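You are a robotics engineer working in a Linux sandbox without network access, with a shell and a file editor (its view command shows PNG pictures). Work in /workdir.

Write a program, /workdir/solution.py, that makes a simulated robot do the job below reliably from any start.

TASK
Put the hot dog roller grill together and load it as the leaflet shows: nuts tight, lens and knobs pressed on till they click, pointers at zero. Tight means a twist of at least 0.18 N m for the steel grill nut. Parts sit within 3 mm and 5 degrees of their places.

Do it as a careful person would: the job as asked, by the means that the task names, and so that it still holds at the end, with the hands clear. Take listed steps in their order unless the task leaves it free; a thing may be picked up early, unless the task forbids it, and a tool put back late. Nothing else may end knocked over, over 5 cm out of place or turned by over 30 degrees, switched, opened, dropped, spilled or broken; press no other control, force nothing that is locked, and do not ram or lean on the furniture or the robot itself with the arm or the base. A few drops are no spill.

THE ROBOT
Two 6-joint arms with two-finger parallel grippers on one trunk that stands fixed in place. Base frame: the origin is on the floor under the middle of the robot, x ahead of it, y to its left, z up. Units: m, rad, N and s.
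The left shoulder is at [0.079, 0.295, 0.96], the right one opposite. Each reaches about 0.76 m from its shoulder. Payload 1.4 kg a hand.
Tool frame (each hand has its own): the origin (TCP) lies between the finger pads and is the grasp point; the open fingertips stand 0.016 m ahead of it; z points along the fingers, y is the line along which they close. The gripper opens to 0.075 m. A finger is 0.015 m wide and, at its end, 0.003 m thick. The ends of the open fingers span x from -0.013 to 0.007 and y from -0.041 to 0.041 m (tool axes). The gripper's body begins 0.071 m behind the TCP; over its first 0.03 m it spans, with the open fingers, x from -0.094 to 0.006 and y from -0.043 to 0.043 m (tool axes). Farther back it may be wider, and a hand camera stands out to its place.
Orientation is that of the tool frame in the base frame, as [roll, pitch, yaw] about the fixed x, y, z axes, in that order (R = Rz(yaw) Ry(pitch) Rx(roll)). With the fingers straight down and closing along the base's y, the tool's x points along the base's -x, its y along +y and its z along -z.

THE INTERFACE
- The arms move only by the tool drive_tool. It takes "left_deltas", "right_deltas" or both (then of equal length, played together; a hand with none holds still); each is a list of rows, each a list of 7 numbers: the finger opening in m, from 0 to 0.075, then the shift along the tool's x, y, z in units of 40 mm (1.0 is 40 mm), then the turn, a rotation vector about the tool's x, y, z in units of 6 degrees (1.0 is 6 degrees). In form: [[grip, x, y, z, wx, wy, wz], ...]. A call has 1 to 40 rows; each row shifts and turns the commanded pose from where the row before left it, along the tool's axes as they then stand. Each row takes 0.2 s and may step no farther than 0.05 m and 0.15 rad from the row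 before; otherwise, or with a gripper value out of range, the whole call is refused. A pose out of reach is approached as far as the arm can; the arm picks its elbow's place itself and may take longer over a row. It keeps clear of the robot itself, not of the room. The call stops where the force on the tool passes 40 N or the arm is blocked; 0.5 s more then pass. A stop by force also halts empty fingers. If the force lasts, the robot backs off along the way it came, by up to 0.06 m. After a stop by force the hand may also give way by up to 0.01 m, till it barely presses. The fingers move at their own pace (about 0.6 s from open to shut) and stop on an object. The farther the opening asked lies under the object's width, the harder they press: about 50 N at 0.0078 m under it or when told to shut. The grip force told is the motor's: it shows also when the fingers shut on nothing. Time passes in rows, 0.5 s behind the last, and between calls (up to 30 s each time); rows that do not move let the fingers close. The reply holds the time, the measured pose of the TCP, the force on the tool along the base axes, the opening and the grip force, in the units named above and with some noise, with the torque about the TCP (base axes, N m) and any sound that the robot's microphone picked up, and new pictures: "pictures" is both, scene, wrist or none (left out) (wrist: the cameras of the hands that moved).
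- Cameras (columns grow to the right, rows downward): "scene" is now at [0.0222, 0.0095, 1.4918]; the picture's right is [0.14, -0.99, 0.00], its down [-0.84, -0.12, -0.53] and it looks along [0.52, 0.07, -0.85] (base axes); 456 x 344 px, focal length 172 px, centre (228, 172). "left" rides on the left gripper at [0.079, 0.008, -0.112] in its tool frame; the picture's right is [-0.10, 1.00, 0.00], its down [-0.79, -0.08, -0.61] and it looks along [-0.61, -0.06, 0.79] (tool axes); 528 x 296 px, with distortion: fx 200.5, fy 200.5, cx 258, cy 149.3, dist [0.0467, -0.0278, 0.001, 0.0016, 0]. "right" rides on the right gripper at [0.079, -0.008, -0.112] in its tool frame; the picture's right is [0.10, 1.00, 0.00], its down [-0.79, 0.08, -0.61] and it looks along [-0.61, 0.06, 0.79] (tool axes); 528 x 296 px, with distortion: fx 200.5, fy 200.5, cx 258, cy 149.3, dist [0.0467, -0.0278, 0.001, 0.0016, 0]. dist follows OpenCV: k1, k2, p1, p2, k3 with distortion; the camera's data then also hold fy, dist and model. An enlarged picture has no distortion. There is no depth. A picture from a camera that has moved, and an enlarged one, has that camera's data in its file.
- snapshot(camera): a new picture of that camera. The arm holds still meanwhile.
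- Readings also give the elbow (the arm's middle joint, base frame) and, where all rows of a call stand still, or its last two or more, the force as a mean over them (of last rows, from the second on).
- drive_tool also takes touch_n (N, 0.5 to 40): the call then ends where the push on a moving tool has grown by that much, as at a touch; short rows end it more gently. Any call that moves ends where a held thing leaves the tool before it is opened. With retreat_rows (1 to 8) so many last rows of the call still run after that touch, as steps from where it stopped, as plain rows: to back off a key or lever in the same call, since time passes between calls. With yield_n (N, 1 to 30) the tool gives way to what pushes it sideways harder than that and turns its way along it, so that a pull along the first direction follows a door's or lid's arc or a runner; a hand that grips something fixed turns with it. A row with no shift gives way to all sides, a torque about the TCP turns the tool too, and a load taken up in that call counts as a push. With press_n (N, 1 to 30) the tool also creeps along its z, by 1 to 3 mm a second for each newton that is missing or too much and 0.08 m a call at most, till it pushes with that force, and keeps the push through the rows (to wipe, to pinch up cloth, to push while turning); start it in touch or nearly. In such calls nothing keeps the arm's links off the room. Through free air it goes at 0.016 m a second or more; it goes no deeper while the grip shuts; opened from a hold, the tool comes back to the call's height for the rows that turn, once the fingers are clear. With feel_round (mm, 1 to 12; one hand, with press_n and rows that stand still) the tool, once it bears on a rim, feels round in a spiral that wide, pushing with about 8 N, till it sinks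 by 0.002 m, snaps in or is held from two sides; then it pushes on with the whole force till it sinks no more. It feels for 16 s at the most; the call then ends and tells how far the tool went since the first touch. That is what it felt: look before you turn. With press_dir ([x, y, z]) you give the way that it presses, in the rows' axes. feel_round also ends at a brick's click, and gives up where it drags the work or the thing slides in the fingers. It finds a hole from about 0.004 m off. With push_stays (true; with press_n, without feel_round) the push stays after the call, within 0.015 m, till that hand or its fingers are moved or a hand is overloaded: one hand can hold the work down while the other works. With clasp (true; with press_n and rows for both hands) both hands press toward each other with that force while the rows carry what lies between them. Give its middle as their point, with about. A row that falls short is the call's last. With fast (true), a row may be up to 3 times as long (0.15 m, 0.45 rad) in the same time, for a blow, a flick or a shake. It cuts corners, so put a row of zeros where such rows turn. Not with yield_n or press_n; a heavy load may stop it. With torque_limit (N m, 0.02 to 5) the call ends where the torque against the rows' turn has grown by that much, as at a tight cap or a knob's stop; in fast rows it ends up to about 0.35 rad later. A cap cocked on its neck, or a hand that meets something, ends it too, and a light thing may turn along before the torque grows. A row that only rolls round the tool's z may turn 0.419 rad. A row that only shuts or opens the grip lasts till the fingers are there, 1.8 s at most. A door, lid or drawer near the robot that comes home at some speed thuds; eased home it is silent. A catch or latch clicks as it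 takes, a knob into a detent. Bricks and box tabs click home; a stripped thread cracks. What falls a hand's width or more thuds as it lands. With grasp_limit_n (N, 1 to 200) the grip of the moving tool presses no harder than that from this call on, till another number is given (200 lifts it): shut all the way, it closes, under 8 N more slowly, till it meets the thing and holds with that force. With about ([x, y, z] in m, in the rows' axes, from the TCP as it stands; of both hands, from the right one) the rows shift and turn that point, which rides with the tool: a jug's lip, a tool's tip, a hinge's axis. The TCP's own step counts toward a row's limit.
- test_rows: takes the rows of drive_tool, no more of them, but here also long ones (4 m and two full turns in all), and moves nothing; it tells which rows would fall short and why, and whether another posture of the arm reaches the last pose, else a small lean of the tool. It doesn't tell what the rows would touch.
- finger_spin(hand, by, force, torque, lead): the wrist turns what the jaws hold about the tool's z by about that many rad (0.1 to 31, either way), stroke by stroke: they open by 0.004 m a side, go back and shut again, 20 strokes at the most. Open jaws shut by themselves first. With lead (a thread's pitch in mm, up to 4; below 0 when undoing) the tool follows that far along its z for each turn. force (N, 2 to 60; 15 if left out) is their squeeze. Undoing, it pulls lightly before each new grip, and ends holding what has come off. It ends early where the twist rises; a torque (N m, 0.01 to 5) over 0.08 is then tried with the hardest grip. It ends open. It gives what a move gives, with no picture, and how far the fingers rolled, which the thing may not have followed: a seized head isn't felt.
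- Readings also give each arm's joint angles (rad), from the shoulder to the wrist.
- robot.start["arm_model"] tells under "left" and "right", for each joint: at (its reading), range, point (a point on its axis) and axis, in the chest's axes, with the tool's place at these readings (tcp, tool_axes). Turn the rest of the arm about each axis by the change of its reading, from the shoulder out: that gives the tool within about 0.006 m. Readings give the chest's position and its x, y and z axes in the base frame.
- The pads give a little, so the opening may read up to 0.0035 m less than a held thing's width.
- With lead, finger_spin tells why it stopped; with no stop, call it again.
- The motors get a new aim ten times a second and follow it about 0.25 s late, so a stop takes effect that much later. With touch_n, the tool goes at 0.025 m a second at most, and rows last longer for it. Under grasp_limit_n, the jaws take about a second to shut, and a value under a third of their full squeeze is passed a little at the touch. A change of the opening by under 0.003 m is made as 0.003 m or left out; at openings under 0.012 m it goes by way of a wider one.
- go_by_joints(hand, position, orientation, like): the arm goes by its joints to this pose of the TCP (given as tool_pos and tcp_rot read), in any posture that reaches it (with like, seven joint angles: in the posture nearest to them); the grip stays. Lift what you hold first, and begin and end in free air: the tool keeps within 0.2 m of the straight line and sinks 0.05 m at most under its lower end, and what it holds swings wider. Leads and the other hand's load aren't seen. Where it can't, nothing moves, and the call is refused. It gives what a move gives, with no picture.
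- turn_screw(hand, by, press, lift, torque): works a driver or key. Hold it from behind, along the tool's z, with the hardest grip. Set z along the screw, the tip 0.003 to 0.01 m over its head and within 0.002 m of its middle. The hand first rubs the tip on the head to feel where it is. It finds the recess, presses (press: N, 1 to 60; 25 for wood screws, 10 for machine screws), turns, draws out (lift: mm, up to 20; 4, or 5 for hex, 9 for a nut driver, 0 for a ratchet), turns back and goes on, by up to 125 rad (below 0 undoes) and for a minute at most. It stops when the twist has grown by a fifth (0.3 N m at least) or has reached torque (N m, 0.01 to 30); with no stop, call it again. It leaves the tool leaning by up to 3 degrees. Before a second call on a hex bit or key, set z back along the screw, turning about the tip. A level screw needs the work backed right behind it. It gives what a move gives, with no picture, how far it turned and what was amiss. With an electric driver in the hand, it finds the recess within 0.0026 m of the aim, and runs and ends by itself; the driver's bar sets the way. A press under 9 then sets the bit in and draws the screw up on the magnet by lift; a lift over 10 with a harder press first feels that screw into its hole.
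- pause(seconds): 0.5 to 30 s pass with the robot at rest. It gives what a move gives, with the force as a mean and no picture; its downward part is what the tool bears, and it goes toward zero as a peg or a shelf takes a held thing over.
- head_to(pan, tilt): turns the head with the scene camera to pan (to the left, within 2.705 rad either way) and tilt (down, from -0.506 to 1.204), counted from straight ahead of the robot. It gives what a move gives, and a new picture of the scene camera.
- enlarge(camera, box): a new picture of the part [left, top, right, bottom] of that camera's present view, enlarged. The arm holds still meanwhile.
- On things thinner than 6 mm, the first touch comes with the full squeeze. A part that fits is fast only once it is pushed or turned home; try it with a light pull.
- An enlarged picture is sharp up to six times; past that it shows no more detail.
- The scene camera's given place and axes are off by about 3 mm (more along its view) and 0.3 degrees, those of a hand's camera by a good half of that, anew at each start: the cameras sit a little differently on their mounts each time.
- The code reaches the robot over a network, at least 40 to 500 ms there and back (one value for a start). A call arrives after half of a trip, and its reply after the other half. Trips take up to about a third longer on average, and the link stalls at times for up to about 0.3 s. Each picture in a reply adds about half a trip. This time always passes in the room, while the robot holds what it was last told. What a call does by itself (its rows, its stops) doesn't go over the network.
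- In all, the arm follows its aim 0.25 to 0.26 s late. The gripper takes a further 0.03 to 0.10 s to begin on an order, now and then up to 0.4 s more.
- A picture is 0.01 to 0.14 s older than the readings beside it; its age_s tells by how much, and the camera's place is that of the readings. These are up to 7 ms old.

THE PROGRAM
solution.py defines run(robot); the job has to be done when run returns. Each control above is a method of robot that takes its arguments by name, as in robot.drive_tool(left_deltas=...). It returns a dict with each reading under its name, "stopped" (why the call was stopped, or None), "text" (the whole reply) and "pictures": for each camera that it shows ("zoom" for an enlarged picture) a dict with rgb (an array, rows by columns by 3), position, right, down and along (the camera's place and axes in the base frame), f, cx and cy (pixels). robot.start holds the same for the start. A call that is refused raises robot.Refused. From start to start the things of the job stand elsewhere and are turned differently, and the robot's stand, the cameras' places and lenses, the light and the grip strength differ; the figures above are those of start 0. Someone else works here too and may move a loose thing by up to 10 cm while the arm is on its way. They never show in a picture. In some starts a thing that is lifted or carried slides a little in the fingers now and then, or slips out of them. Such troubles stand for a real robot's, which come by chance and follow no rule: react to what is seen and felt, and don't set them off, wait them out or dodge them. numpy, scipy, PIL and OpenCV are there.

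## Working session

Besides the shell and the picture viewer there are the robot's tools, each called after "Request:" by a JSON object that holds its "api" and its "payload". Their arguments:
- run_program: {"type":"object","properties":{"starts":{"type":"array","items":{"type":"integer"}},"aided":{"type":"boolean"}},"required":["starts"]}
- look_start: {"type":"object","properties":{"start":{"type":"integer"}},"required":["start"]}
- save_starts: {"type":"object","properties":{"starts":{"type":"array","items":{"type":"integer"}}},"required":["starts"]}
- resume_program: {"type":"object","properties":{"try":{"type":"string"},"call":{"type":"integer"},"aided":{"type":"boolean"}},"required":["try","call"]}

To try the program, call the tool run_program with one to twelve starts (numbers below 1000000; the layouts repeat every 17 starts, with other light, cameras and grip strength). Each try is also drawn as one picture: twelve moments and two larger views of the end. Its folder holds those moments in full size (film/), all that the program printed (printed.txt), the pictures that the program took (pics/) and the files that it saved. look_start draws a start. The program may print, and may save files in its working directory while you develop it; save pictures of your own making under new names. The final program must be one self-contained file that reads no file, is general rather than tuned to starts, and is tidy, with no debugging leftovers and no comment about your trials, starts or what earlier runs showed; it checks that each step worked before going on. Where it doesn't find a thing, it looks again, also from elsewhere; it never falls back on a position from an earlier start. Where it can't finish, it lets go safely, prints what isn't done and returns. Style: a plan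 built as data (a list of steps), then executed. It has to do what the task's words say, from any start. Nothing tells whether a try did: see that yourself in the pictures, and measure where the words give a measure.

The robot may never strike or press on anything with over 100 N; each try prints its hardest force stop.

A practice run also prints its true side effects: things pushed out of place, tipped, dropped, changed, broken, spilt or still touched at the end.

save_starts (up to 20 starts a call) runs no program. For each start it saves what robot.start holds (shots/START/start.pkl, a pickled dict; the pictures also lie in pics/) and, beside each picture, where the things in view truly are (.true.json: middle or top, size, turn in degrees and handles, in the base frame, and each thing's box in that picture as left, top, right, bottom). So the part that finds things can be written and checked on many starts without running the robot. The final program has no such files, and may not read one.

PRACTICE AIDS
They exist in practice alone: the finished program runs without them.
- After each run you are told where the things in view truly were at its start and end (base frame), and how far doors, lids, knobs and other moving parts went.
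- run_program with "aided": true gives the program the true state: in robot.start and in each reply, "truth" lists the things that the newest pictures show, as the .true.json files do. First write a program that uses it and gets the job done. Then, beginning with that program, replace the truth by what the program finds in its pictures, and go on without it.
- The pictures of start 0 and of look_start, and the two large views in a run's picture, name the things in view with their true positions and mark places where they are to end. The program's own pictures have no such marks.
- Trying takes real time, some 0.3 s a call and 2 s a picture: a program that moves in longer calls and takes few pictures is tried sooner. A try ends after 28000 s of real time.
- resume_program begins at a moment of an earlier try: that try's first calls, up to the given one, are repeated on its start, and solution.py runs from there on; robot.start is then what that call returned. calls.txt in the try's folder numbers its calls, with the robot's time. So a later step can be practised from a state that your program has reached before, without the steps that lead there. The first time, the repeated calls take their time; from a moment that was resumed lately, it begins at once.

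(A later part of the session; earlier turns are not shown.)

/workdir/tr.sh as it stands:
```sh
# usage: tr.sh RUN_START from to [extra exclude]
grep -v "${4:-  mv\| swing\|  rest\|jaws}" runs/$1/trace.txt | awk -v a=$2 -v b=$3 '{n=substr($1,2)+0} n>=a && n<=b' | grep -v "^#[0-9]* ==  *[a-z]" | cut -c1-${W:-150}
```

```bash
cd /workdir; W=200 sh tr.sh 034_start81 806 835 "xxx" | cut -c1-190; W=200 sh tr.sh 034_start81 15 62 "xxx" | cut -c1-190
```

```text
#807   rest l 1 q3 50 moved [0.0 -0.1 0.4]
#807   mv l way [-1 -0 0] miss [0.2 -0.2 -0.0 -0.1 0.4 -1.7] lead [0 0 0] F [-0.6 0.0 0.4] M [-0.08 -0.11 0.16] w 28.6
#807   twist 0.16 yaw -148.7
#808   mv l way [0 -0 -0] miss [-0.1 -0.1 -0.5 0.0 0.3 -2.1] lead [0 0 0] F [2.1 -1.3 0.9] M [-0.02 0.14 0.34] w 28.6
#808   twist 0.35 yaw -149.4
#809   mv l way [-0 0 -0] miss [-0.2 -0.3 -0.6 0.0 0.4 -2.2] lead [0 0 0] F [3.5 -3.1 1.4] M [0.23 0.34 0.40] w 28.6
#809   twist 0.42 yaw -150.5
#809 << wring True
#811  jaws l 50.0 -> 49.6 f 0 moved [0.3 -0.4 0.7 -0.1 0.0 0.1] F [-1.8 1.1 0.8]
#813   rest l 1 q3 42 moved [0.0 0.0 0.1]
#813   mv l way [-0 0 35] miss [-0.6 0.6 -2.1 0.2 0.3 -0.1] lead [0 0 0] F [-1.6 0.3 0.7] M [0.00 0.03 0.01] w 49.6
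#814 SEE l grill ok share 0.76 n 64 off [-0.6 0.4 -0.5 0.1 0.1 -0.0] sd [0.76 0.34 0.73 0.17 0.11 0.11] tool [0.3 -0.2 0.5 -0.1 -0.1 0.0] 0.5s
#815 OVER share 0.59 n 436 off [-0.2 0.1 -0.0 0.0 -0.0 0.1]
#815 << check nut share 0.64 n 120 off [0.4 0.1 -0.3 -0.3 0.1 0.0] sd [0.64 0.33 0.51 0.57 0.50 5.00] [26.9 112.1 96.7] yaw 0.0
#815 == STEP right nut t 1450 cpu 105
#815 >> pick nut right cost 2.6 hold [-8 0 23] tilt 35 lean 0 [-159.3 108.6 -0.2] yaw 0.1
#815 >> take_hold nut right
#817  REALIGN l True False [-0.3 1.8 -1.4 -0.6 -0.1 -0.3] -> [1.2 0.5 -0.0 -0.2 -0.4 0.1] 1.0s
#817  swing l q [-57 -17 115 80 90 0] miss [1.2 0.5 -0.0 -0.2 -0.4 0.1] t 1459
#818  swing r q [50 48 81 19 90 3] miss [0.9 1.2 -3.7 0.0 0.0 -0.0] t 1465
#819 SEE r nut ok share 0.75 n 161 off [-0.6 0.0 2.8 0.4 -0.1 -0.0] sd [0.19 0.24 0.21 0.21 0.23 0.24] tool [-0.4 -1.1 -2.6 -0.3 0.1 0.0] 0.4s
#820   mv r way [-1 1 -26] miss [-1.0 -0.4 -4.7 -0.2 0.4 -0.0] lead [0 0 0] F [0.3 0.7 -0.4] M [0.00 0.02 0.04] w 43.2
#821   mv r way [-1 -0 -25] miss [0.3 1.5 -0.7 0.2 -0.1 0.0] lead [-1 -0 -3] F [-0.1 0.0 0.1] M [0.00 0.04 0.02] w 43.2
#822   mv r way [0 1 -1] miss [-0.2 0.2 0.3 -0.0 0.0 -0.1] lead [-0 1 -4] F [2.2 1.2 -1.0] M [-0.02 0.00 -0.04] w 43.2
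#823  jaws r 0.0 -> 28.4 f 59 moved [0.1 -0.2 -0.6 -0.1 -0.1 -0.1] F [-0.3 -0.4 0.9]
#824   mv r way [-0 0 35] miss [2.8 2.7 6.1 0.5 -0.5 0.0] lead [0 0 0] F [0.7 0.6 -0.6] M [0.04 0.00 -0.02] w 28.4
#825 SEE r nut ok share 0.80 n 125 off [-0.2 -0.2 -0.7 -0.1 0.2 -0.0] sd [0.23 0.29 0.15 0.21 0.22 1.51] tool [-0.0 0.0 -0.0 -0.0 0.0 -0.0] 0.4s
#826 STOPPED stopped in row 13 (right hand): the held thing left the tool; the commanded pose is now the measured one
#826 !! right nut: stopped in row 13 (right hand): the held thing left the tool; the commanded pose is now the measured one
#826 >> recover nut
#829  REALIGN r True False [-0.8 2.2 -0.4 0.4 0.0 -0.1] -> [-0.7 2.2 -0.4 0.4 0.0 -0.1] 1.0s
#829  swing r q [-57 -17 114 80 90 -0] miss [-0.7 2.2 -0.4 0.4 0.0 -0.1] t 1485
#830 OVER share 0.64 n 467 off [0.0 0.0 -0.1 0.0 -0.1 0.0]
#830 >> find_again nut [-48.0 -49.5 140.9] yaw 22.7
#831 << sight nut none
#15   pointing 51.1
#15   pointing 3.0
#15 !! [1, 4, 2, 5, 2, 2, 1, 1]
#15 == [1, 4, 2, 5, 2, 2, 1, 1]
#15 == STEP drip pan t 15 cpu 18
#16  swing r q [33 34 59 63 90 -0] miss [1.3 2.1 -0.2 0.2 -0.4 0.1] t 43
#17 SEE r fingers ok share 0.85 n 126 off [-2.1 -1.8 0.9 -0.1 -0.2 -0.0] sd [0.18 0.14 0.22 0.14 0.20 0.28] tool [-0.0 -0.0 -0.0 -0.0 0.0 -0.0] 0.0s
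#18 SEE r grill ok share 0.70 n 426 off [-5.1 -8.4 -10.6 -0.6 3.0 -2.5] sd [0.40 0.31 0.44 0.19 0.17 0.13] tool [-6.1 1.2 5.0 0.6 -2.9 2.5] 0.8s
#19 SEE r grill ok share 0.74 n 821 off [-0.1 -0.2 0.1 -0.0 0.0 0.0] sd [0.15 0.11 0.15 0.07 0.06 0.05] tool [0.0 0.1 -0.1 0.0 -0.0 -0.0] 0.1s
#20  swing r q [27 24 104 16 86 58] miss [-0.2 -0.2 3.1 0.4 -0.3 -0.2] t 49
#21 SEE r grill ok share 0.70 n 742 off [1.6 3.2 -1.4 0.2 0.1 0.0] sd [0.16 0.09 0.11 0.06 0.07 0.06] tool [-1.9 -2.5 1.4 -0.2 -0.1 0.0] 0.8s
#22  swing r q [37 40 66 52 91 -53] miss [-0.6 0.8 -1.4 -0.5 -0.0 0.4] t 55
#23 SEE r grill ok share 0.76 n 575 off [0.8 -0.2 1.0 0.1 -0.1 0.1] sd [0.11 0.21 0.19 0.09 0.08 0.04] tool [-0.6 0.7 -0.8 -0.1 0.0 -0.1] 0.1s
#23 >> relay drip pan right->right cost 12.1 tip 0 -> 0 tilts 45 45 to [154.6 -360.3 0.0] yaw -14.9
#23 >> pick drip pan right cost 5.0 hold [-22 -64 23] tilt 45 lean 8 [184.6 -330.2 0.3] yaw 148.3
#23 >> take_hold drip pan right
#25   rest r 1 q3 49 moved [0.0 -0.4 0.4]
#25  swing r q [-3 67 49 24 104 29] miss [2.6 -2.6 -0.4 -0.1 -0.7 -0.3] t 65
#26 SEE r pan ok share 0.47 n 262 off [-5.2 -7.7 0.3 -0.6 -0.1 0.1] sd [0.46 0.25 0.30 0.22 0.19 0.14] tool [3.7 5.3 -0.6 0.5 0.0 0.1] 0.4s
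#27   mv r way [-1 -8 -25] miss [-1.7 -2.3 -4.5 -0.4 0.0 -0.1] lead [0 0 0] F [0.1 0.6 0.5] M [0.01 0.02 0.02] w 21.6
#28   mv r way [-0 0 -24] miss [1.5 1.2 1.0 0.0 -0.1 0.0] lead [-1 -2 -3] F [1.2 0.3 0.1] M [0.04 0.03 0.02] w 21.6
#29   mv r way [2 1 1] miss [0.3 0.7 1.1 0.0 0.1 0.0] lead [-0 -1 -2] F [-1.6 -0.8 -0.4] M [0.02 -0.02 0.00] w 21.6
#30  jaws r 0.0 -> 2.2 f 60 moved [0.7 -1.0 0.5 -0.3 -0.1 -0.1] F [-1.3 0.5 0.1]
#31   mv r way [-2 -4 35] miss [-0.4 -1.6 6.2 0.2 -0.1 -0.1] lead [0 0 0] F [-0.3 -0.2 -1.0] M [-0.10 -0.03 -0.02] w 2.2
#32 SEE r pan FAIL share 0.36 n 284 off [0.8 -1.0 3.2 4.2 7.8 1.9] sd [0.68 0.59 0.14 0.09 0.11 0.53] tool [0.0 0.0 0.0 0.0 0.0 0.0] 0.5s
#32 SEE r pan FAIL share 0.36 n 282 off [-3.3 1.5 3.9 4.1 7.8 2.1] sd [0.68 0.59 0.14 0.09 0.10 0.50] tool [0.0 0.0 0.0 0.0 0.0 0.0] 0.3s
#32 SEE r pan FAIL share 0.37 n 238 off [20.8 -12.5 -3.8 3.3 5.7 1.8] sd [1.29 0.72 0.27 0.13 0.12 0.45] tool [0.0 0.0 0.0 0.0 0.0 0.0] 0.3s
#32 !! drip pan: the drip pan doesn't show in the fingers as it should
#32 >> recover drip pan
#33  jaws r 0.0 -> 2.2 f 59 moved [0.0 -0.1 0.0 -0.0 -0.0 -0.0] F [-0.2 0.6 -2.0]
#35  jaws r 0.0 -> 2.2 f 59 moved [0.1 -0.2 0.1 -0.1 -0.1 -0.0] F [-0.9 0.6 -1.4]
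#36   mv r way [-2 -4 35] miss [0.5 -0.4 7.5 -0.0 -0.3 0.2] lead [0 0 0] F [0.5 -0.3 -1.4] M [-0.12 -0.02 -0.03] w 2.2
#37 OVER share 0.75 n 995 off [-0.2 -0.0 0.1 -0.0 0.0 0.0]
#37 !! drip pan: the drip pan can't be brought to its place as it is held
#37 >> recover None
#38  jaws r 0.0 -> 2.2 f 58 moved [0.0 -0.0 -0.1 -0.0 -0.0 -0.0] F [-0.9 -0.2 -2.4]
#40  jaws r 0.0 -> 2.2 f 59 moved [-0.1 -0.2 -0.1 -0.0 0.0 -0.1] F [-0.3 -0.5 -1.6]
#42   rest r 1 q3 49 moved [0.0 0.0 -0.2]
#42   mv r way [-2 -4 35] miss [0.0 -0.2 6.9 0.1 -0.4 -0.0] lead [0 0 0] F [0.5 0.8 -1.8] M [-0.09 -0.02 -0.01] w 2.2
#43 OVER share 0.75 n 994 off [-0.2 -0.0 0.1 -0.0 0.0 0.0]
#43 >> lay_aside 
#45   rest r 1 q3 40 moved [0.2 -0.1 0.4]
#47   rest r 1 q3 40 moved [0.0 0.1 0.0]
#47  REALIGN r False False [7.9 1.7 8.9 0.2 -2.2 0.0] -> [7.9 1.6 8.9 0.2 -2.2 0.0] 2.6s
#47  swing r q [-2 72 40 29 111 25] miss [7.9 1.6 8.9 0.2 -2.2 0.0] t 96
#48 SEE r pan FAIL share 0.32 n 286 off [1.0 1.5 0.6 3.6 6.3 1.3] sd [0.76 0.57 0.18 0.15 0.07 0.41] tool [0.0 0.0 0.0 0.0 0.0 0.0] 0.4s
#48 SEE r pan FAIL share 0.30 n 286 off [2.8 -1.5 0.1 3.6 6.3 1.2] sd [1.09 0.85 0.23 0.18 0.09 0.72] tool [0.0 0.0 0.0 0.0 0.0 0.0] 0.3s
#48 SEE r pan FAIL share 0.33 n 246 off [18.5 -11.4 -3.5 3.3 6.0 0.5] sd [1.85 1.08 0.36 0.20 0.13 0.94] tool [0.0 0.0 0.0 0.0 0.0 0.0] 0.3s
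#50   rest r 1 q3 40 moved [0.1 0.0 0.3]
#50   mv r way [-1 3 -15] miss [-0.4 1.5 -3.4 0.1 0.0 0.3] lead [0 0 0] F [-0.1 0.2 -0.6] M [-0.11 -0.02 0.00] w 2.2
#52   rest r 1 q3 42 moved [0.1 -0.4 0.5]
#52   mv r way [-0 2 -3] miss [-0.5 0.3 0.4 0.0 0.4 0.0] lead [-0 1 -2] F [-0.6 0.1 -1.6] M [-0.12 0.03 -0.01] w 2.2
#54   rest r 1 q3 42 moved [0.0 0.0 -0.1]
#54   mv r way [-0 0 -9] miss [-1.3 0.3 -3.4 0.0 0.7 -0.0] lead [-0 1 -2] F [0.0 -0.4 -1.8] M [-0.12 0.01 0.03] w 2.2 push [0.0 0.0 0.0]
#56   rest r 1 q3 42 moved [0.0 0.0 0.0]
#56   mv r way [-1 0 -7] miss [-1.1 -0.1 -3.0 0.0 0.6 -0.0] lead [-1 1 -2] F [-0.7 0.9 -2.4] M [-0.08 -0.01 -0.01] w 2.2 push [-0.0 -0.0 -0.0]
#58   rest r 1 q3 43 moved [-0.1 -0.1 -0.3]
#58   mv r way [-1 -0 -7] miss [-0.3 -0.3 -2.9 0.0 0.6 -0.1] lead [-2 1 -2] F [0.1 -0.4 -1.8] M [-0.09 0.00 0.00] w 2.2 push [-0.0 -0.0 -0.0]
#60   rest r 1 q3 44 moved [-0.2 0.0 -0.4]
#60   mv r way [-0 -0 -7] miss [0.3 -0.3 -2.1 0.0 0.6 -0.1] lead [-2 1 -2] F [0.1 -0.5 -1.8] M [-0.08 0.01 0.02] w 2.2 push [-0.0 -0.0 -0.0]
#62   rest r 1 q3 44 moved [-0.2 -0.5 -0.4]
#62   mv r way [0 -0 -5] miss [0.1 -0.3 -2.4 0.0 0.6 -0.1] lead [-2 1 -2] F [-0.8 0.1 -1.2] M [-0.16 0.00 0.00] w 2.2 push [-0.0 -0.0 -0.0]
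```

```bash
cd /workdir; grep -h "left the tool\|loose in the f" runs/0[12-3]*/trace.txt runs/0[01]*/printed.txt 2>/dev/null | grep -v STOPPED | cut -c1-110 | sort | uniq | head -40; grep -c "left the tool" runs/0[1-3]*/trace.txt | grep -v ":0"
```

```text
#107 !! roller 1: stopped in row 6 (left hand): the held thing left the tool; the commanded pose is now the me
#131 !! trouble nut stopped in row 6 (right hand): the held thing left the tool; the commanded pose is now the
#131 == trouble nut stopped in row 6 (right hand): the held thing left the tool; the commanded pose is now the
#216 !! roller 1: stopped in row 5 (right hand): the held thing left the tool; the commanded pose is now the m
#301 !! right axle cover: stopped in row 5 (left hand): the held thing left the tool; the commanded pose is no
#309 !! roller 4: stopped in row 5 (right hand): the held thing left the tool; the commanded pose is now the m
#31 !! drip pan: stopped in row 6 (right hand): the held thing left the tool; the commanded pose is now the me
#36 !! TROUBLE nut stopped in row 2 (right hand): the held thing left the tool; the commanded pose is now the 
#36 !! drip pan: the drip pan is loose in the fingers
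#36 == TROUBLE nut stopped in row 2 (right hand): the held thing left the tool; the commanded pose is now the 
#372 !! roller 3: stopped in row 5 (left hand): the held thing left the tool; the commanded pose is now the me
#491 !! left axle cover: stopped in row 8 (left hand): the held thing left the tool; the commanded pose is now
#531 !! right nut: stopped in row 6 (right hand): the held thing left the tool; the commanded pose is now the 
#549 !! splash guard: stopped in row 5 (right hand): the held thing left the tool; the commanded pose is now t
#655 !! wiener 3: stopped in row 5 (right hand): the held thing left the tool; the commanded pose is now the m
#704 !! wiener 4: stopped in row 8 (right hand): the held thing left the tool; the commanded pose is now the m
#784 !! wiener 3: stopped in row 10 (right hand): the held thing left the tool; the commanded pose is now the 
#784 wiener 3: stopped in row 10 (right hand): the held thing left the tool; the commanded pose is now the mea
#826 !! right nut: stopped in row 13 (right hand): the held thing left the tool; the commanded pose is now the
#89 !! drip pan: stopped in row 6 (left hand): the held thing left the tool; the commanded pose is now the mea
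#901 !! wiener 3: stopped in row 5 (right hand): the held thing left the tool; the commanded pose is now the m
<run_path>.Trouble: stopped in row 1 (right hand): the held thing left the tool; the commanded pose is now the
<run_path>.Trouble: stopped in row 22 (right hand): the held thing left the tool; the commanded pose is now th
<run_path>.Trouble: stopped in row 5 (left hand): the held thing left the tool; the commanded pose is now the 
left nut: stopped in row 20 (left hand): the held thing left the tool; the commanded pose is now the measured 
left nut: stopped in row 22 (left hand): the held thing left the tool; the commanded pose is now the measured 
right nut: stopped in row 17 (right hand): the held thing left the tool; the commanded pose is now the measure
right nut: stopped in row 21 (right hand): the held thing left the tool; the commanded pose is now the measure
right nut: stopped in row 22 (right hand): the held thing left the tool; the commanded pose is now the measure
right nut: stopped in row 4 (right hand): the held thing left the tool; the commanded pose is now the measured
runs/015_start3/trace.txt:1
runs/017_start6/trace.txt:8
runs/019_start24/trace.txt:3
runs/020_start22/trace.txt:4
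runs/020_start25/trace.txt:2
runs/020_start29/trace.txt:1
runs/021_start34/trace.txt:2
runs/021_start36/trace.txt:4
runs/024_start52/trace.txt:2
runs/024_start53/trace.txt:2
runs/024_start54/trace.txt:2
runs/027_start3/trace.txt:3
runs/029_start10/trace.txt:3
runs/031_start69/trace.txt:2
runs/033_start73/trace.txt:4
runs/033_start74/trace.txt:2
runs/034_start81/trace.txt:2
```

```bash
cd /workdir && ls && wc -l src/* && ls runs | tail -20
```

```text
armerr.pkl
armerr.py
armfit.py
armfit2.py
armfit3.py
armfit4.py
ba0.py
chk.py
dbg.py
dev.py
exp
fallfit.py
feas.py
fitgrill.py
fitparts.py
gp.pkl
lf.py
lf2.py
lf3.py
lf4.py
lib.py
lib_old.py
mk.sh
mklib.sh
mock.py
mock2.py
mock_more.py
models0.py
models1.py
mont.py
obs.py
panfit.py
panfit2.py
pano.py
pano2.py
panviews.pkl
pf.py
pics
pm.sh
rel.py
rep.py
rstudy.py
runs
sf.py
shots
solution.py
src
src_ctx10
src_ctx11
src_ctx12
src_ctx13
src_ctx3
src_ctx4
src_ctx5
src_ctx6
src_ctx7
src_ctx8
src_ctx9
st.py
start0
survey_dev.py
t1.py
t2.py
topview.py
tr.sh
track.py
v
   108 src/a_geom.py
   128 src/b_shape.py
   178 src/c_kit.py
   222 src/d_vision.py
    85 src/e_kinematics.py
   216 src/f_kinds.py
   249 src/g_arm.py
    74 src/h_head.py
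   456 src/i_scene.py
   665 src/j_job.py
    40 src/k_plan.py
    43 src/kin0.py
  2464 total
029_start10
029_start5
029_start7
030_start0
030_start15
030_start5
030_start7
031_start56
031_start57
031_start59
031_start69
032_start57
033_start70
033_start72
033_start73
033_start74
034_start78
034_start79
034_start81
034_start82
```

```bash
cd /workdir && cat src/j_job*
```

```text
# ---------------------------------------------------------------- looking for things with the head

class Lookout:
    """Builds the scene from the head's pictures, and keeps it up to date."""

    def __init__(self, robot):
        self.robot, self.head = robot, Head(robot)
        self.scene = self.first_view = None
        self.arms = [Arm(robot, side) for side in SIDES]

    def travel(self, arm, q):
        """Swing an arm to the given joint angles, with the other one out of its way."""
        for other in self.arms:
            if other is not arm and not other.held and min(norm(other.q - PARKED), norm(other.q - RAISED)) > 0.2:
                other.swing(route(self.scene, other, PARKED), 0.035)
        arm.swing(route(self.scene, arm, q), 0.025 if arm.held else 0.035)

    def bulk(self):
        """The parts of the robot, as screens for the head's views."""
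        return [(shape, np.eye(4), 0.008) for shape in (CHEST, *[arm.shape() for arm in self.arms])]

    def head_screens(self):
        placed = [(thing.kind.shape, thing.T) for thing in self.scene.things if thing.placed]
        return [(shape, T, 0.002) for shape, T in self.scene.solids()[:2] + placed] + self.bulk()

    def clear_view(self, points):
        """Take the arms out of the head's way."""
        for arm in self.arms:
            postures = arm.q, PARKED, RAISED
            hidden = [arm_shape(arm.side, q).hides(self.head.wide.camera[:3, 3], points, 0.01).mean() for q in postures]
            best = np.argmin(np.add(hidden, (0, 0.01, 0.02)))
            if best:
                self.travel(arm, postures[best])

    def panorama(self):
        self.clear_view(self.scene.spots()[::37])
        return stitch(self.head.tiles(self.scene.leaflet), self.scene.leaflet, (-0.42, 0.24), (-0.6, 0.6))

    def survey(self):
        """Find the grill and all the parts."""
        for arm in self.arms:
            arm.swing([PARKED], 0.035)
        grill = self.head.find_grill()
        self.scene = Scene(grill, self.head.find_leaflet(grill))
        self.first_view, screens = self.panorama(), self.head_screens()
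        for kind in KINDS:
            for T in search(kind, self.first_view, self.scene.spots(), screens, kind.count):
                self.scene.things.append(Thing(kind, T, resting(kind, T, 2.5, 1.5)))
                self.scene.fixtures += [(kind.stand, level(T, T[2, 3]))] if kind.stand else []

    def sight(self, kind, view, spots, screens):
        """Add to the scene a thing of the kind that a view shows at one of the spots. Returns it, or None."""
        stands = self.scene.stands(kind)
        for T in search(kind, view, spots, screens, 1, stands):
            thing = Thing(kind, T, resting(kind, T, 3, 2), unsure=bool(kind.falls))
            if stands and not any(in_row(T, place) for place in stands):
                ray = T[:3, 3] - view.camera[:3, 3]
                lower = ray * (kind.lie()[2, 3] - kind.rest * MM) / ray[2]
                thing.T = shifted(T, lower * (self.scene.room(thing, shifted(T, lower)[None], MM)[0] > 0))
                thing.doubt += spread((0, 0, 2), (0, 2, 0), T)
                thing.doubt[:3, :3] += 0.3 * np.outer(lower, lower)
            self.scene.things.append(thing)
            return thing
        return None

    def find_again(self, thing):
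        """Look for a thing near where it was, and return it. If it isn't there, it is lost until a wider search."""
        scene, middle = self.scene, level(thing.T, TABLE_Z)[:3, 3]
        self.clear_view(padded(middle, 0.1))
        scene.things.remove(thing)
        scene.mistakes += [thing.T] * (thing.misses > 2)
        spots = scene.spots()
        found = self.sight(thing.kind, self.head.view(padded(middle, 0.2)), spots[norm(spots - middle) < 0.15],
                           self.head_screens())
        if found and norm(offset(thing.T, found.T)[:2]) < 0.008:
            found.misses = thing.misses
        return found

    def overview(self, kind=None):
        """The head's view of a kind of thing on the grill, with its camera set right by the grill's edges."""
        grill = self.scene.grill
        view = self.head.view(padded(apply(grill, np.concatenate(GRILL.corners)), 0.01))
        view.screens = self.bulk()
        parts = [(thing.kind.shape, thing.T, MM) for thing in self.scene.things if thing.placed]
        fit = locate(GRILL, grill, spread(2, 0.3), [view], parts, enough=0.45)
        if fit.share < 0.25 and fit.count > 60:
            raise Trouble("the grill isn't where it was")
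        view.camera = grill @ inv(fit.T) @ view.camera
        if kind is WIENER:
            view.by_colour()
        return view

    def follow_grill(self):
        """Find the grill again, if it has been moved."""
        grill = self.scene.grill
        for _ in range(2):
            with suppress(Trouble):
                return self.overview()
            self.clear_view(padded(grill[:3, 3], 0.15))
        view = self.head.view(padded(grill[:3, 3], 0.25))
        fit = locate(GRILL, grill, spread((50, 50, 0.5), (0.1, 0.1, 8)), [view], self.bulk(), samples=12000)
        if fit.share > 0.35:
            self.scene.move_grill(level(fit.T, TABLE_Z))


# ---------------------------------------------------------------- handling things

class Hands(Lookout):
    """Takes things up and puts them down, guided by the hands' cameras."""

    # Where to aim at each try to seat a part: mm along and across the camera's view.
    SEEKING = (0, 0), (0, 0), (1.2, 0), (-1.2, 0), (0, 1.2), (0, -1.2), (2.4, 0), (-2.4, 0)

    def __init__(self, robot):
        super().__init__(robot)
        self.thing = None  # the one that is being fetched or carried

    def travel_to(self, arm, tool):
        self.travel(arm, arm.solve(tool)[0])

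    def hover(self, arm, target, tilt, roll, far):
        """Point the open hand at a target from about so far, tilted away from the shoulder and rolled (degrees)."""
        toward = np.arctan2(*(target - shoulder(arm.side))[1::-1])
        more, back = grid(np.arange(-45, 31, 5), np.arange(0, 0.3, 0.03))
        tools = (at(*target) @ turn(EZ, toward) @ FINGERS_DOWN @ turn(EY, -(tilt + more) * DEG)
                 @ turn(EZ, roll * DEG) @ at(z=-far - back))
        q, room = arm.solve(tools)
        able = (room > 0.01) & off_body(arm.side, q) & (q[:, 2] < Arm.TIGHT_BEND)
        able &= self.scene.clearance(arm, q, 0.075, 0.05) > 0.045
        if able.any():
            arm.opening = 0.075
            self.travel(arm, q[np.where(able, np.abs(more) / 200 + back, np.inf).argmin()])

    # -- looking with the hands

    def screens(self, arm, but=()):
        """All that may hide something from a hand's camera, except for the given things and shapes."""
        near = [(hand_shape(arm.width), arm.tool())] + ([(arm.held.kind.shape, arm.load())] if arm.held else [])
        return [(shape, T, 2 * MM) for shape, T in near if shape not in but] + self.scene.screens([arm.held, *but])

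    def see_grill(self, arm, view, **search):
        """Correct an arm by the grill's edges. Where many should show but don't fit, its errors are sought anew."""
        grill, screens, known = self.scene.grill, self.screens(arm, [GRILL]), arm.P.copy()
        plain = len(view.visible(GRILL, grill, screens)[0]) > 150
        fit = arm.observe(GRILL, lambda x: grill, [view], spread(0.1, 0.03), screens, 0.35 + 0.08 * plain, **search)
        if plain and not fit:
            self.overview()
            arm.P[arm.BASE, arm.BASE] += spread(8, 0.8)
            fit = arm.observe(GRILL, lambda x: grill, [view], spread(0.1, 0.03), screens, 0.5, samples=5000)
            arm.P = arm.P if fit else known
        return fit

    def calibrate(self, arm):
        """Learn where the hand's camera sits, and how the arm's readings differ from its true pose."""
        if arm.calibrated:
            return
        target, fits = apply(self.scene.grill, (-0.02, 0, 0.05)), []
        for stance in ((25, 0, 0.22), (40, 60, 0.15), (25, -60, 0.15)):
            self.hover(arm, target, *stance)
            if not any(fits):
                view = arm.view(apply(arm.tool(), finger_points(arm.width)[:70]), 2)
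                arm.observe(finger_outlines(arm.width), arm.tool, [view], spread(0.3, 0.2))
                self.see_grill(arm, arm.view(padded(target, 0.25)), samples=5000)
            fits.append(self.see_grill(arm, arm.view(apply(self.scene.grill, np.concatenate(GRILL.corners)))))
        if not any(fits):
            raise Trouble(f"the {arm.side} hand's camera doesn't make out the grill")
        arm.calibrated = True

    def see_thing(self, arm, thing):
        kind = thing.kind
        view = arm.view(padded(apply(thing.T, kind.shape.surface()), 0.012))
        fit = arm.observe(kind.shape, lambda x: thing.T, [view], thing.doubt, self.screens(arm, [thing]),
                          kind.plain - 0.05 * thing.misses)
        if not fit:
            thing.misses += 1
            raise Trouble(f"the {kind.name} isn't where it was")
        thing.T = fit.T @ pointing(kind, view, fit.T)

    def see_held(self, arm, view=None):
        """Look how the load sits in the fingers, where it may have slid."""
        kind = arm.held.kind
        view = view or arm.view(padded(apply(arm.load(), kind.shape.surface()), 0.008))
        screens = [screen for screen in self.screens(arm) if screen[0] is not kind.shape]
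        for slide in (1, 2.5, 7):
            arm.P[arm.GRIP, arm.GRIP] += spread((2, 0, 2), (0, 2.5 if kind.period else 1.5, 0)) * slide ** 2
            if arm.observe(kind.shape, arm.load, [view], spread(0.05, 0.03), screens, kind.plain, enough=0.9):
                arm.grip = arm.grip if arm.held.fallen() else arm.grip @ pointing(kind, view, arm.load())
                return
        arm.set_grip(arm.in_hand(), spread(2, 2))
        raise Trouble(f"the {kind.name} doesn't show in the fingers as it should")

    def see_from_above(self, arm):
        """Let the head tell where the load is along its length, which the hand's camera sees end on."""
        along = np.r_[0.0015 * arm.in_hand()[:3, 0], 0, 0, 0]
        arm.P[arm.GRIP, arm.GRIP] += np.outer(along, along)
        kind = arm.held.kind
        arm.observe(kind.shape, arm.load, [self.overview(kind)], spread(0.6, 0.4), riding=False, enough=1)

    def aim_at(self, arm, goal):
        """Look at the load and at the grill around its goal."""
        view = arm.view(padded(apply(np.array([arm.load(), goal]), arm.held.kind.shape.surface()), 0.025))
        self.see_held(arm, view)
        self.see_grill(arm, view)

    def look_from(self, target, stance, radius):
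        """The view of a target, from a stance over it, of the hand that is nearer to it."""
        arm = min(self.arms, key=lambda arm: norm(target - shoulder(arm.side)))
        self.calibrate(arm)
        self.hover(arm, target, *stance)
        view = arm.view(padded(target, radius))
        view.screens = [(hand_shape(arm.width), arm.tool(), 2 * MM)]
        return view

    def inspect(self, thing):
        """Look from two sides how a small thing lies. If it isn't there, it is taken out of the scene."""
        kind, spot = thing.kind, np.r_[apply(thing.T, thing.kind.waist * MM * EZ)[:2], TABLE_Z]
        views = [self.look_from(spot + 0.01 * EZ, (20, roll, 0.05), 0.04) for roll in (60, -60)]
        fit = find_lie(kind, spot, views, self.scene.screens([thing], 2 * MM))
        if fit.share * min(fit.count / 100, 1) > 0.38:
            thing.T, thing.unsure = fit.T @ pointing(kind, views[0], fit.T), False
            thing.doubt = resting(kind, thing.T, 2.5, 1.5)
        else:
            self.scene.things.remove(thing)
            self.scene.mistakes.append(thing.T)

    def searches(self, kind):
        """Search the table for a thing of the kind, with the head and then the hands, pausing after each look."""
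        scene, view, screens = self.scene, self.panorama(), self.head_screens()
        self.sight(kind, view, scene.spots(), screens)
        yield
        for spot in novelties(view, self.first_view, scene.spots(), screens + scene.screens()) if kind.falls else ():
            scene.things.append(Thing(kind, at(*spot), spread(7, 4), unsure=True))
            yield
        y, x = grid((0.12, -0.12, 0.36, -0.36), (-0.25, -0.02))
        for target in [*[T[:3, 3] for T in scene.stands(kind)[:1]], *apply(scene.leaflet, np.c_[x, y, 0 * x])]:
            view, spots = self.look_from(target, (15, 0, 0.25), 0.18), scene.spots()
            spots = spots[view.holds(view.project(spots), 20) & (norm(spots - target) < 0.27)]
            self.sight(kind, view, spots, scene.screens())
            yield

    def find(self, kind):
        """The loose things of a kind, sought anew if none is known."""
        for _ in itertools.chain([None], self.searches(kind)):
            for thing in [thing for thing in self.scene.things if thing.kind is kind and thing.unsure]:
                self.inspect(thing)
            if self.scene.loose(kind):
                return self.scene.loose(kind)
        raise Trouble(f"no {kind.name} is to be seen")

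    # -- getting hold of a thing

    def fetch(self, kind, home):
        """Get a thing of the kind into a hand that can put it at home. Returns that arm."""
        for done in range(10):
            things = self.find(kind)
            for self.scene.daring in (0, 1.5, 3):
                plan = plan_fetch(self.scene, self.arms, things, home, 2 * done)
                if plan:
                    break
            else:
                self.thing = things[0]
                self.thing.misses += 2
                break
            arms = [part.arm for part in (plan.first, plan.second) if part] if isinstance(plan, Relay) else [plan.arm]
            if all(arm.calibrated for arm in arms):
                with suppress(Replan):
                    {Grasp: self.pick, Relay: self.relay, Pull: self.pull}[type(plan)](plan)
            for arm in arms:
                self.calibrate(arm)
            if arms[-1].held:
                return arms[-1]
        raise Trouble(f"no hand gets hold of the {kind.name}")

    def approach(self, arm, thing, tool, opening):
        """Bring the hand over a pose on a thing and look. Returns that pose as the thing truly lies."""
        self.thing, on_thing, arm.opening = thing, inv(thing.T) @ tool, opening
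        self.travel_to(arm, arm.above(tool, 0.045))
        self.see_thing(arm, thing)
        change, tool = offset(tool, thing.T @ on_thing), thing.T @ on_thing
        spoilt = norm(change[:3]) > 0.015 or norm(change[3:]) > 15 * DEG or arm.solve(tool)[1] < 3 * MM
        if spoilt and not any(other.held for other in self.arms):
            raise Replan(f"the {thing.kind.name} lies otherwise")
        return tool

    def pull(self, pull):
        arm, thing = pull.arm, pull.thing
        start, before = self.approach(arm, thing, pull.start, 0), thing.T
        arm.settle(arm.above(start, 0.016), 1.5, 3, 2, 3)
< truncated lines 289-367 >
...  self.lower(arm, over, 22, 0)
        self.release(arm)
        thing.T = shifted(place, (thing.T - place)[:3, 3] * (1, 1, 0))
        thing.doubt = resting(thing.kind, thing.T, 3, 2)

    def lay_aside(self, arm, for_good=False):
        """Put the load back where it lay, or else on a free place nearby."""
        thing = arm.held
        places = [thing.T] if thing.T[2, 3] < TABLE_Z + 0.03 else []
        if for_good or not thing.kind.stand:
            free = self.scene.places(thing, arm.load()[:, 3])
            places += list(free[np.argsort(norm(offset(arm.load(), free) * np.repeat((1, 0.05), 3)))[:800:4]])
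        for place in places:
            goal = self.goal_for(arm, place)
            if goal is not None:
                return self.set_down(arm, goal)

    def seat(self, arm, home):
        """Bring the load over its home and let it down there."""
        thing, kind, goal = arm.held, arm.held.kind, self.goal_for(arm, home)
        if goal is None:
            raise Trouble(f"the {kind.name} can't be brought to its place as it is held")
        ahead = unit((goal @ inv(arm.in_hand()))[:3, 0] * (1, 1, 0))

        def over(height):
            aside = np.dot(self.SEEKING[thing.blocks % len(self.SEEKING)], [ahead, np.cross(EZ, ahead)])
            aside -= (kind is WIENER) * (aside @ goal[:3, 0]) * goal[:3, 0]
            return shifted(goal, (aside + height * EZ) * MM) @ inv(arm.in_hand())

        self.travel_to(arm, over(kind.entry + 24))
        for _ in range(3):
            self.aim_at(arm, goal)
            arm.correct(arm.move(over(kind.entry + 11)), 0.8)
            arm.settle(over(kind.entry + 5), 1.5, 2.5, 0.8, 3)
            self.aim_at(arm, goal)
            if kind in (PAN, GUARD, WIENER):
                self.see_from_above(arm)
            arm.settle(over(kind.entry + 3), 0.7, 2.5, 0.5)
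            if norm(offset(arm.tool(), over(0))[:2]) < 2.5 * MM:
                down = not kind.entry or self.lower(arm, over, kind.entry, kind.proud)
                if down and (not kind.slack or self.feel_middle(arm, goal, kind.slack)):
                    thing.fast = arm.heard_snap()
                    return
                thing.blocks += 1
            arm.move(over(kind.entry + 22), 0.008)
        raise Trouble(f"the {kind.name} doesn't go into its place")

    def lower(self, arm, over, height, floor):
        """Let the load down to the floor height in steps, pushing a little where it lags. False if it is blocked."""
        push, moment = 0, arm.moment
        while push < 5 and norm(arm.moment - moment) < 0.35:
            goal = max(height - 7, floor)
            miss = arm.move(over(goal), 0.003, push=-push * EZ)
            height, before = goal - miss[2] / MM, height
            if arm.heard_snap() or height < floor + 1.5 and push > arm.held.kind.weight:
                break
            push += 1.2 * (before - height < 3 or goal == floor)
            arm.correct(miss * SIDEWAYS, 0 if push else 0.5)
        return arm.heard_snap() or height < floor + 2.5 and norm(miss[:2]) < 4.5 * MM

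    def feel_middle(self, arm, goal, slack):
        """Slide the load to the wall at each end, and then to the middle. False if the walls aren't felt."""
        start, way, stops = shifted(arm.tool(), MM * EZ + (goal - arm.load())[:3, 3] * (1, 1, 0)), goal[:3, 0], []
        for side in SIGNS:
            miss = arm.move(shifted(start, side * (slack + 7) * MM * way), 0.003, push=1.5 * side * way)
            stops.append(side * (slack + 7) - miss[:3] @ way / MM)
        felt = abs(stops[0] - stops[1] - 2 * slack) < 3.5
        arm.settle(shifted(start, felt * np.mean(stops) * MM * way), 0.6, 2, 2, 10)
        return felt

    def release(self, arm):
        """Open the fingers as far as there is room, and lift the hand off."""
        thing = arm.held
        thing.T, arm.held = arm.load(), None
        with suppress(Trouble):
            arm.relax()
        arm.jaws(self.scene.opening_for(arm, arm.q, thing), grasp_limit_n=200)
        arm.move(arm.above(arm.tool(), 0.035), 0.008)

    # -- seeing whether it sits

    def measure(self, thing, home, views, screens):
        """Find in the views where a thing lies that should be at home. Returns the nudge by which it is off."""
        kind, goal = thing.kind, nearest_twin(thing.kind, home, thing.T)
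        seated = spread((1.5, 1.5, 0.7), (0.7, 0.7, 1.5)) if kind.period else spread((0.4, 0.4, 2), (1, 1, 0.01))
        doubts = seated + (kind is WIENER) * spread((2.5, 0, 0), 0, home), spread((12, 12, 5), 5)
        fits = [locate(kind.shape, goal, doubt, views, screens, enough=1) for doubt in doubts]
        shares = [fit.share * (fit.count > 10) for fit in fits]
        better = shares[1] > shares[0] + 0.12 and shares[1] * fits[1].count > shares[0] * fits[0].count
        loose = int(shares[0] < kind.plain - 0.05 or better and fits[1].T[2, 3] > goal[2, 3] - 1.5 * MM)
        fit, thing.doubt = fits[loose], doubts[loose]
        if shares[loose] < kind.plain - 0.05:
            raise Trouble(f"the {kind.name} isn't at its place")
        thing.T = fit.T @ pointing(kind, views[0], fit.T)
        return offset(goal, thing.T)

    def check(self, arm, thing, home):
        """Look with the hand and the head whether a thing sits at home."""
        view = arm.view(padded(apply(home, thing.kind.shape.surface()), 0.03))
        self.see_grill(arm, view)
        miss = self.measure(thing, home, [view, self.overview()], self.screens(arm, [thing]))
        far, askew = norm(miss[:3]) / MM, norm(miss[3:]) / DEG
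        if far > thing.kind.leeway or askew > 4.2:
            raise Trouble(f"the {thing.kind.name} sits {far:.1f} mm and {askew:.1f} degrees off")
        thing.T = nearest_twin(thing.kind, home, thing.T)

    def look_down(self, thing, home):
        """Measure with the head alone, which sees both ends of a long thing."""
        self.clear_view(apply(home, thing.kind.shape.surface()))
        return self.measure(thing, home, [self.overview(thing.kind)], self.scene.screens([thing]))


# ---------------------------------------------------------------- the steps of the job

class Job(Hands):
    SNAP_PUSHES = 7, 11, 14, 17, 20, 23, 26, 29  # N
    TIGHT = 0.3  # N m over the friction of a free nut; the task asks for 0.18

    def home(self, step):
        return self.scene.grill @ at(*np.multiply(step.place[:3], MM)) @ turn(EZ, step.place[3] * DEG)

    def carry_out(self, step, tries=8):
        """Put a part at the step's place and fasten it, trying again after each mishap."""
        self.thing, self.scene.vain = None, []
        for done in range(tries):
            try:
                if not (self.thing and self.thing.placed):
                    self.put(step)
                return getattr(self, step.fasten)(step, self.thing) if step.fasten else None
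            except (Trouble, self.robot.Refused) as trouble:
                print(f"{step.name}: {trouble}")
            with suppress(Trouble, self.robot.Refused):
                self.recover(keep=None if done % 2 else step.kind)
        raise Trouble("it went wrong too often")

    def put(self, step):
        """Put a loose part at the step's place."""
        kind, home = step.kind, self.home(step)
        arm = next((arm for arm in self.arms if arm.held), None) or self.fetch(kind, shifted(home, step.drop * MM * EZ))
        thing = arm.held
        if thing.kind is not kind:
            raise Trouble(f"the {thing.kind.name} is still in the hand")
        self.seat(arm, shifted(home, step.drop * MM * EZ))
        thing.astray = True
        self.release(arm)
        if kind is not WIENER:
            self.check(arm, thing, shifted(home, (0 if thing.fast else kind.proud) * MM * EZ))
        thing.placed, thing.astray = True, False

    def centre(self, step, thing):
        """Slide a thing that nothing guides until it sits at home, asking a little less after each slide."""
        kind, home = thing.kind, self.home(step)
        while True:
            thing.placed, thing.astray = False, True
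            miss = self.look_down(thing, home)
            slide = miss[:3] @ home[:3, 0] * home[:3, 0]
            thing.placed = norm(miss[:3] - slide) < 3.5 * MM and norm(miss[3:]) < 4.2 * DEG
            thing.T = shifted(nearest_twin(kind, home, thing.T), slide) if thing.placed else thing.T
            if thing.placed and norm(slide) < min(1.6 + 0.3 * thing.slides, 2.8) * MM:
                thing.astray = False
                return
            thing.slides += 1
            grasp = least(plan_grasp(self.scene, thing, Choice(arm, kind.holds, rate_holds(kind.holds)))
                          for arm in self.arms if arm.calibrated and thing.placed)
            if not grasp or thing.slides % 6 == 0:
                thing.placed = False
                raise Trouble(f"the {kind.name} sits {norm(miss[:3]) / MM:.1f} mm off")
            self.take_hold(grasp)
            grasp.arm.settle(shifted(grasp.arm.tool(), -slide), 0.6, 2.5, 2)
            self.release(grasp.arm)

    def tighten(self, step, nut):
        """Screw a nut down, stroke by stroke, until it holds against the twist that makes it tight."""
        nut.T = shifted(self.home(step), MM * EZ)
        arm, tools = max([(arm, plan_strokes(self.scene, arm, nut)) for arm in self.arms], key=lambda p: len(p[1]))
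        if len(tools) < 3:
            raise Trouble("no hand can turn the nut")
        self.calibrate(arm)
        arm.opening = 0.05
        self.travel_to(arm, arm.above(tools[0], 0.03))
        self.see_grill(arm, arm.view(padded(nut.T[:3, 3], 0.07)))
        arm.settle(tools[0], 1.5, 2, 1.5, 3)
        free, stiff = [0.05], False
        for _ in range(8 * 45 // (len(tools) - 1)):
            if stiff and self.wring(arm, nut, self.TIGHT + np.median(free)):
                self.lift_off(arm, 0.05)
                return self.check(arm, nut, self.home(step))
            stiff = not stiff and not self.stroke(arm, nut, tools, free)
            reached = norm(offset(tools, arm.tool())[:, 3:]).argmin()
            miss = arm.follow(0.05, tools[reached::-1])
            arm.correct(miss, 0.4)
            if norm(miss[:3]) > 0.005:
                arm.settle(tools[0], 2, 3, 2, 3)
        raise Trouble("the nut doesn't get tight")

    def stroke(self, arm, nut, tools, free):
        """Give a nut one stroke with a light grip, and note the twist among the free ones. False if it resists."""
        try:
            miss = arm.follow(0, tools[1:], -1.5 * EZ, grasp_limit_n=24, torque_limit=0.15)
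        except Trouble:
            return False
        if not arm.grips(NUT):
            raise Trouble("the fingers missed the nut")
        free.append(arm.twist_about(nut.T[:3, 3]))
        return free[-1] < np.median(free) + 0.1 and norm(miss[:2]) < 0.004

    def wring(self, arm, nut, twist):
        """Turn a nut on in small steps with the hardest grip. True once it has held against the twist."""
        arm.jaws(0, grasp_limit_n=200)
        if not arm.grips(NUT):
            raise Trouble("the fingers missed the nut")
        arm.relax()
        start, felt = inv(nut.T) @ arm.tool(), []
        for angle in np.arange(1, 30) * 1.2 * DEG:
            arm.move(nut.T @ turn(EZ, -angle) @ start)
            felt.append(arm.twist_about(nut.T[:3, 3]))
            if min(felt[-2:]) > twist - 0.05 and felt[-1] > twist:
                return True
            if len(felt) > 6 and max(felt[-4:]) < twist / 2.5:
                break
        return False

    def press(self, step, thing):
        """Press a part onto its post with the shut fingertips until it snaps, unless it has done so as it went on."""
        if thing.fast:
            return
        home, thing.placed, thing.astray = self.home(step), False, True
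        top = apply(home, (0, 0, np.concatenate(thing.kind.shape.corners)[:, 2].max() + thing.kind.proud * MM))
        plan = least(plan_press(self.scene, arm, thing, top) for arm in self.arms)
        if not plan:
            raise Trouble(f"no hand can press the {thing.kind.name} on")
        arm, tool = plan.arm, plan.tool
        self.calibrate(arm)
        arm.opening = 0
        self.travel_to(arm, arm.above(tool, 0.025))
        self.see_grill(arm, arm.view(padded(top, 0.07)))
        arm.settle(arm.above(tool, 0.006), 1, 2.5, 1.5, 4)
        arm.sounds = ""
        for _ in range(4):
            miss = arm.move(tool, 0.005, push=-3 * EZ)
            if norm(miss[:2]) < 2 * MM:
                break
            arm.correct(miss * SIDEWAYS, 1)
            arm.move(arm.above(tool, 0.008))
        for push in self.SNAP_PUSHES:
            miss = arm.move(tool, 0.005, push=-push * EZ)
            if arm.heard_snap() or norm(miss[:2]) > 0.008:
                break
            arm.correct(miss * SIDEWAYS, 0.5)
        arm.move(tool, 0.012)
        arm.move(arm.above(tool, 0.035))
        if not arm.heard_snap():
            self.scene.vain.append(tool)
            raise Trouble(f"the {thing.kind.name} hasn't clicked")
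        self.check(arm, thing, home)
        thing.placed, thing.astray, thing.fast = True, False, True

    # -- after a mishap

    def lift_off(self, arm, opening):
        """Stop pushing, set the fingers and raise the hand."""
        with suppress(Trouble):
            arm.relax()
        arm.jaws(opening, **{"grasp_limit_n": 200} if opening else {})
        arm.move(arm.above(arm.tool(), 0.035), 0.008)

    def recover(self, keep):
        """Take the hands clear, holding on only to a thing of the kind to keep, and look for what has moved."""
        for arm in self.arms:
            if arm.held:
                with suppress(Trouble):
                    arm.jaws(0)
                if not arm.grips(arm.held.kind):
                    arm.held.T, arm.held = arm.load(), None
            if arm.tool()[2, 3] < TABLE_Z + 0.15:
                around = not arm.held and arm.width > MM
                self.lift_off(arm, max(arm.opening, arm.width + 0.008 * (arm.squeeze > 1)) if around else 0)
            if arm.adrift and not arm.held:
                self.travel(arm, PARKED)
        self.follow_grill()
        thing, holding = self.thing, [arm for arm in self.arms if arm.held]
        if holding and holding[0].held.kind is not keep:
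            self.lay_aside(holding[0])
        elif not holding and thing in self.scene.things and not thing.placed:
            if thing.astray and 0 < thing.misses < 5:
                with suppress(Trouble):
                    return self.look_down(thing, thing.T)
            if thing.misses or not thing.astray:
                self.find_again(thing)

    def withdraw(self):
        """Set down what the hands still hold, and take them clear."""
        for arm in self.arms if self.scene else ():
            with suppress(Trouble, self.robot.Refused):
                if arm.held:
                    self.lay_aside(arm, for_good=True)
                self.travel(arm, PARKED)
```

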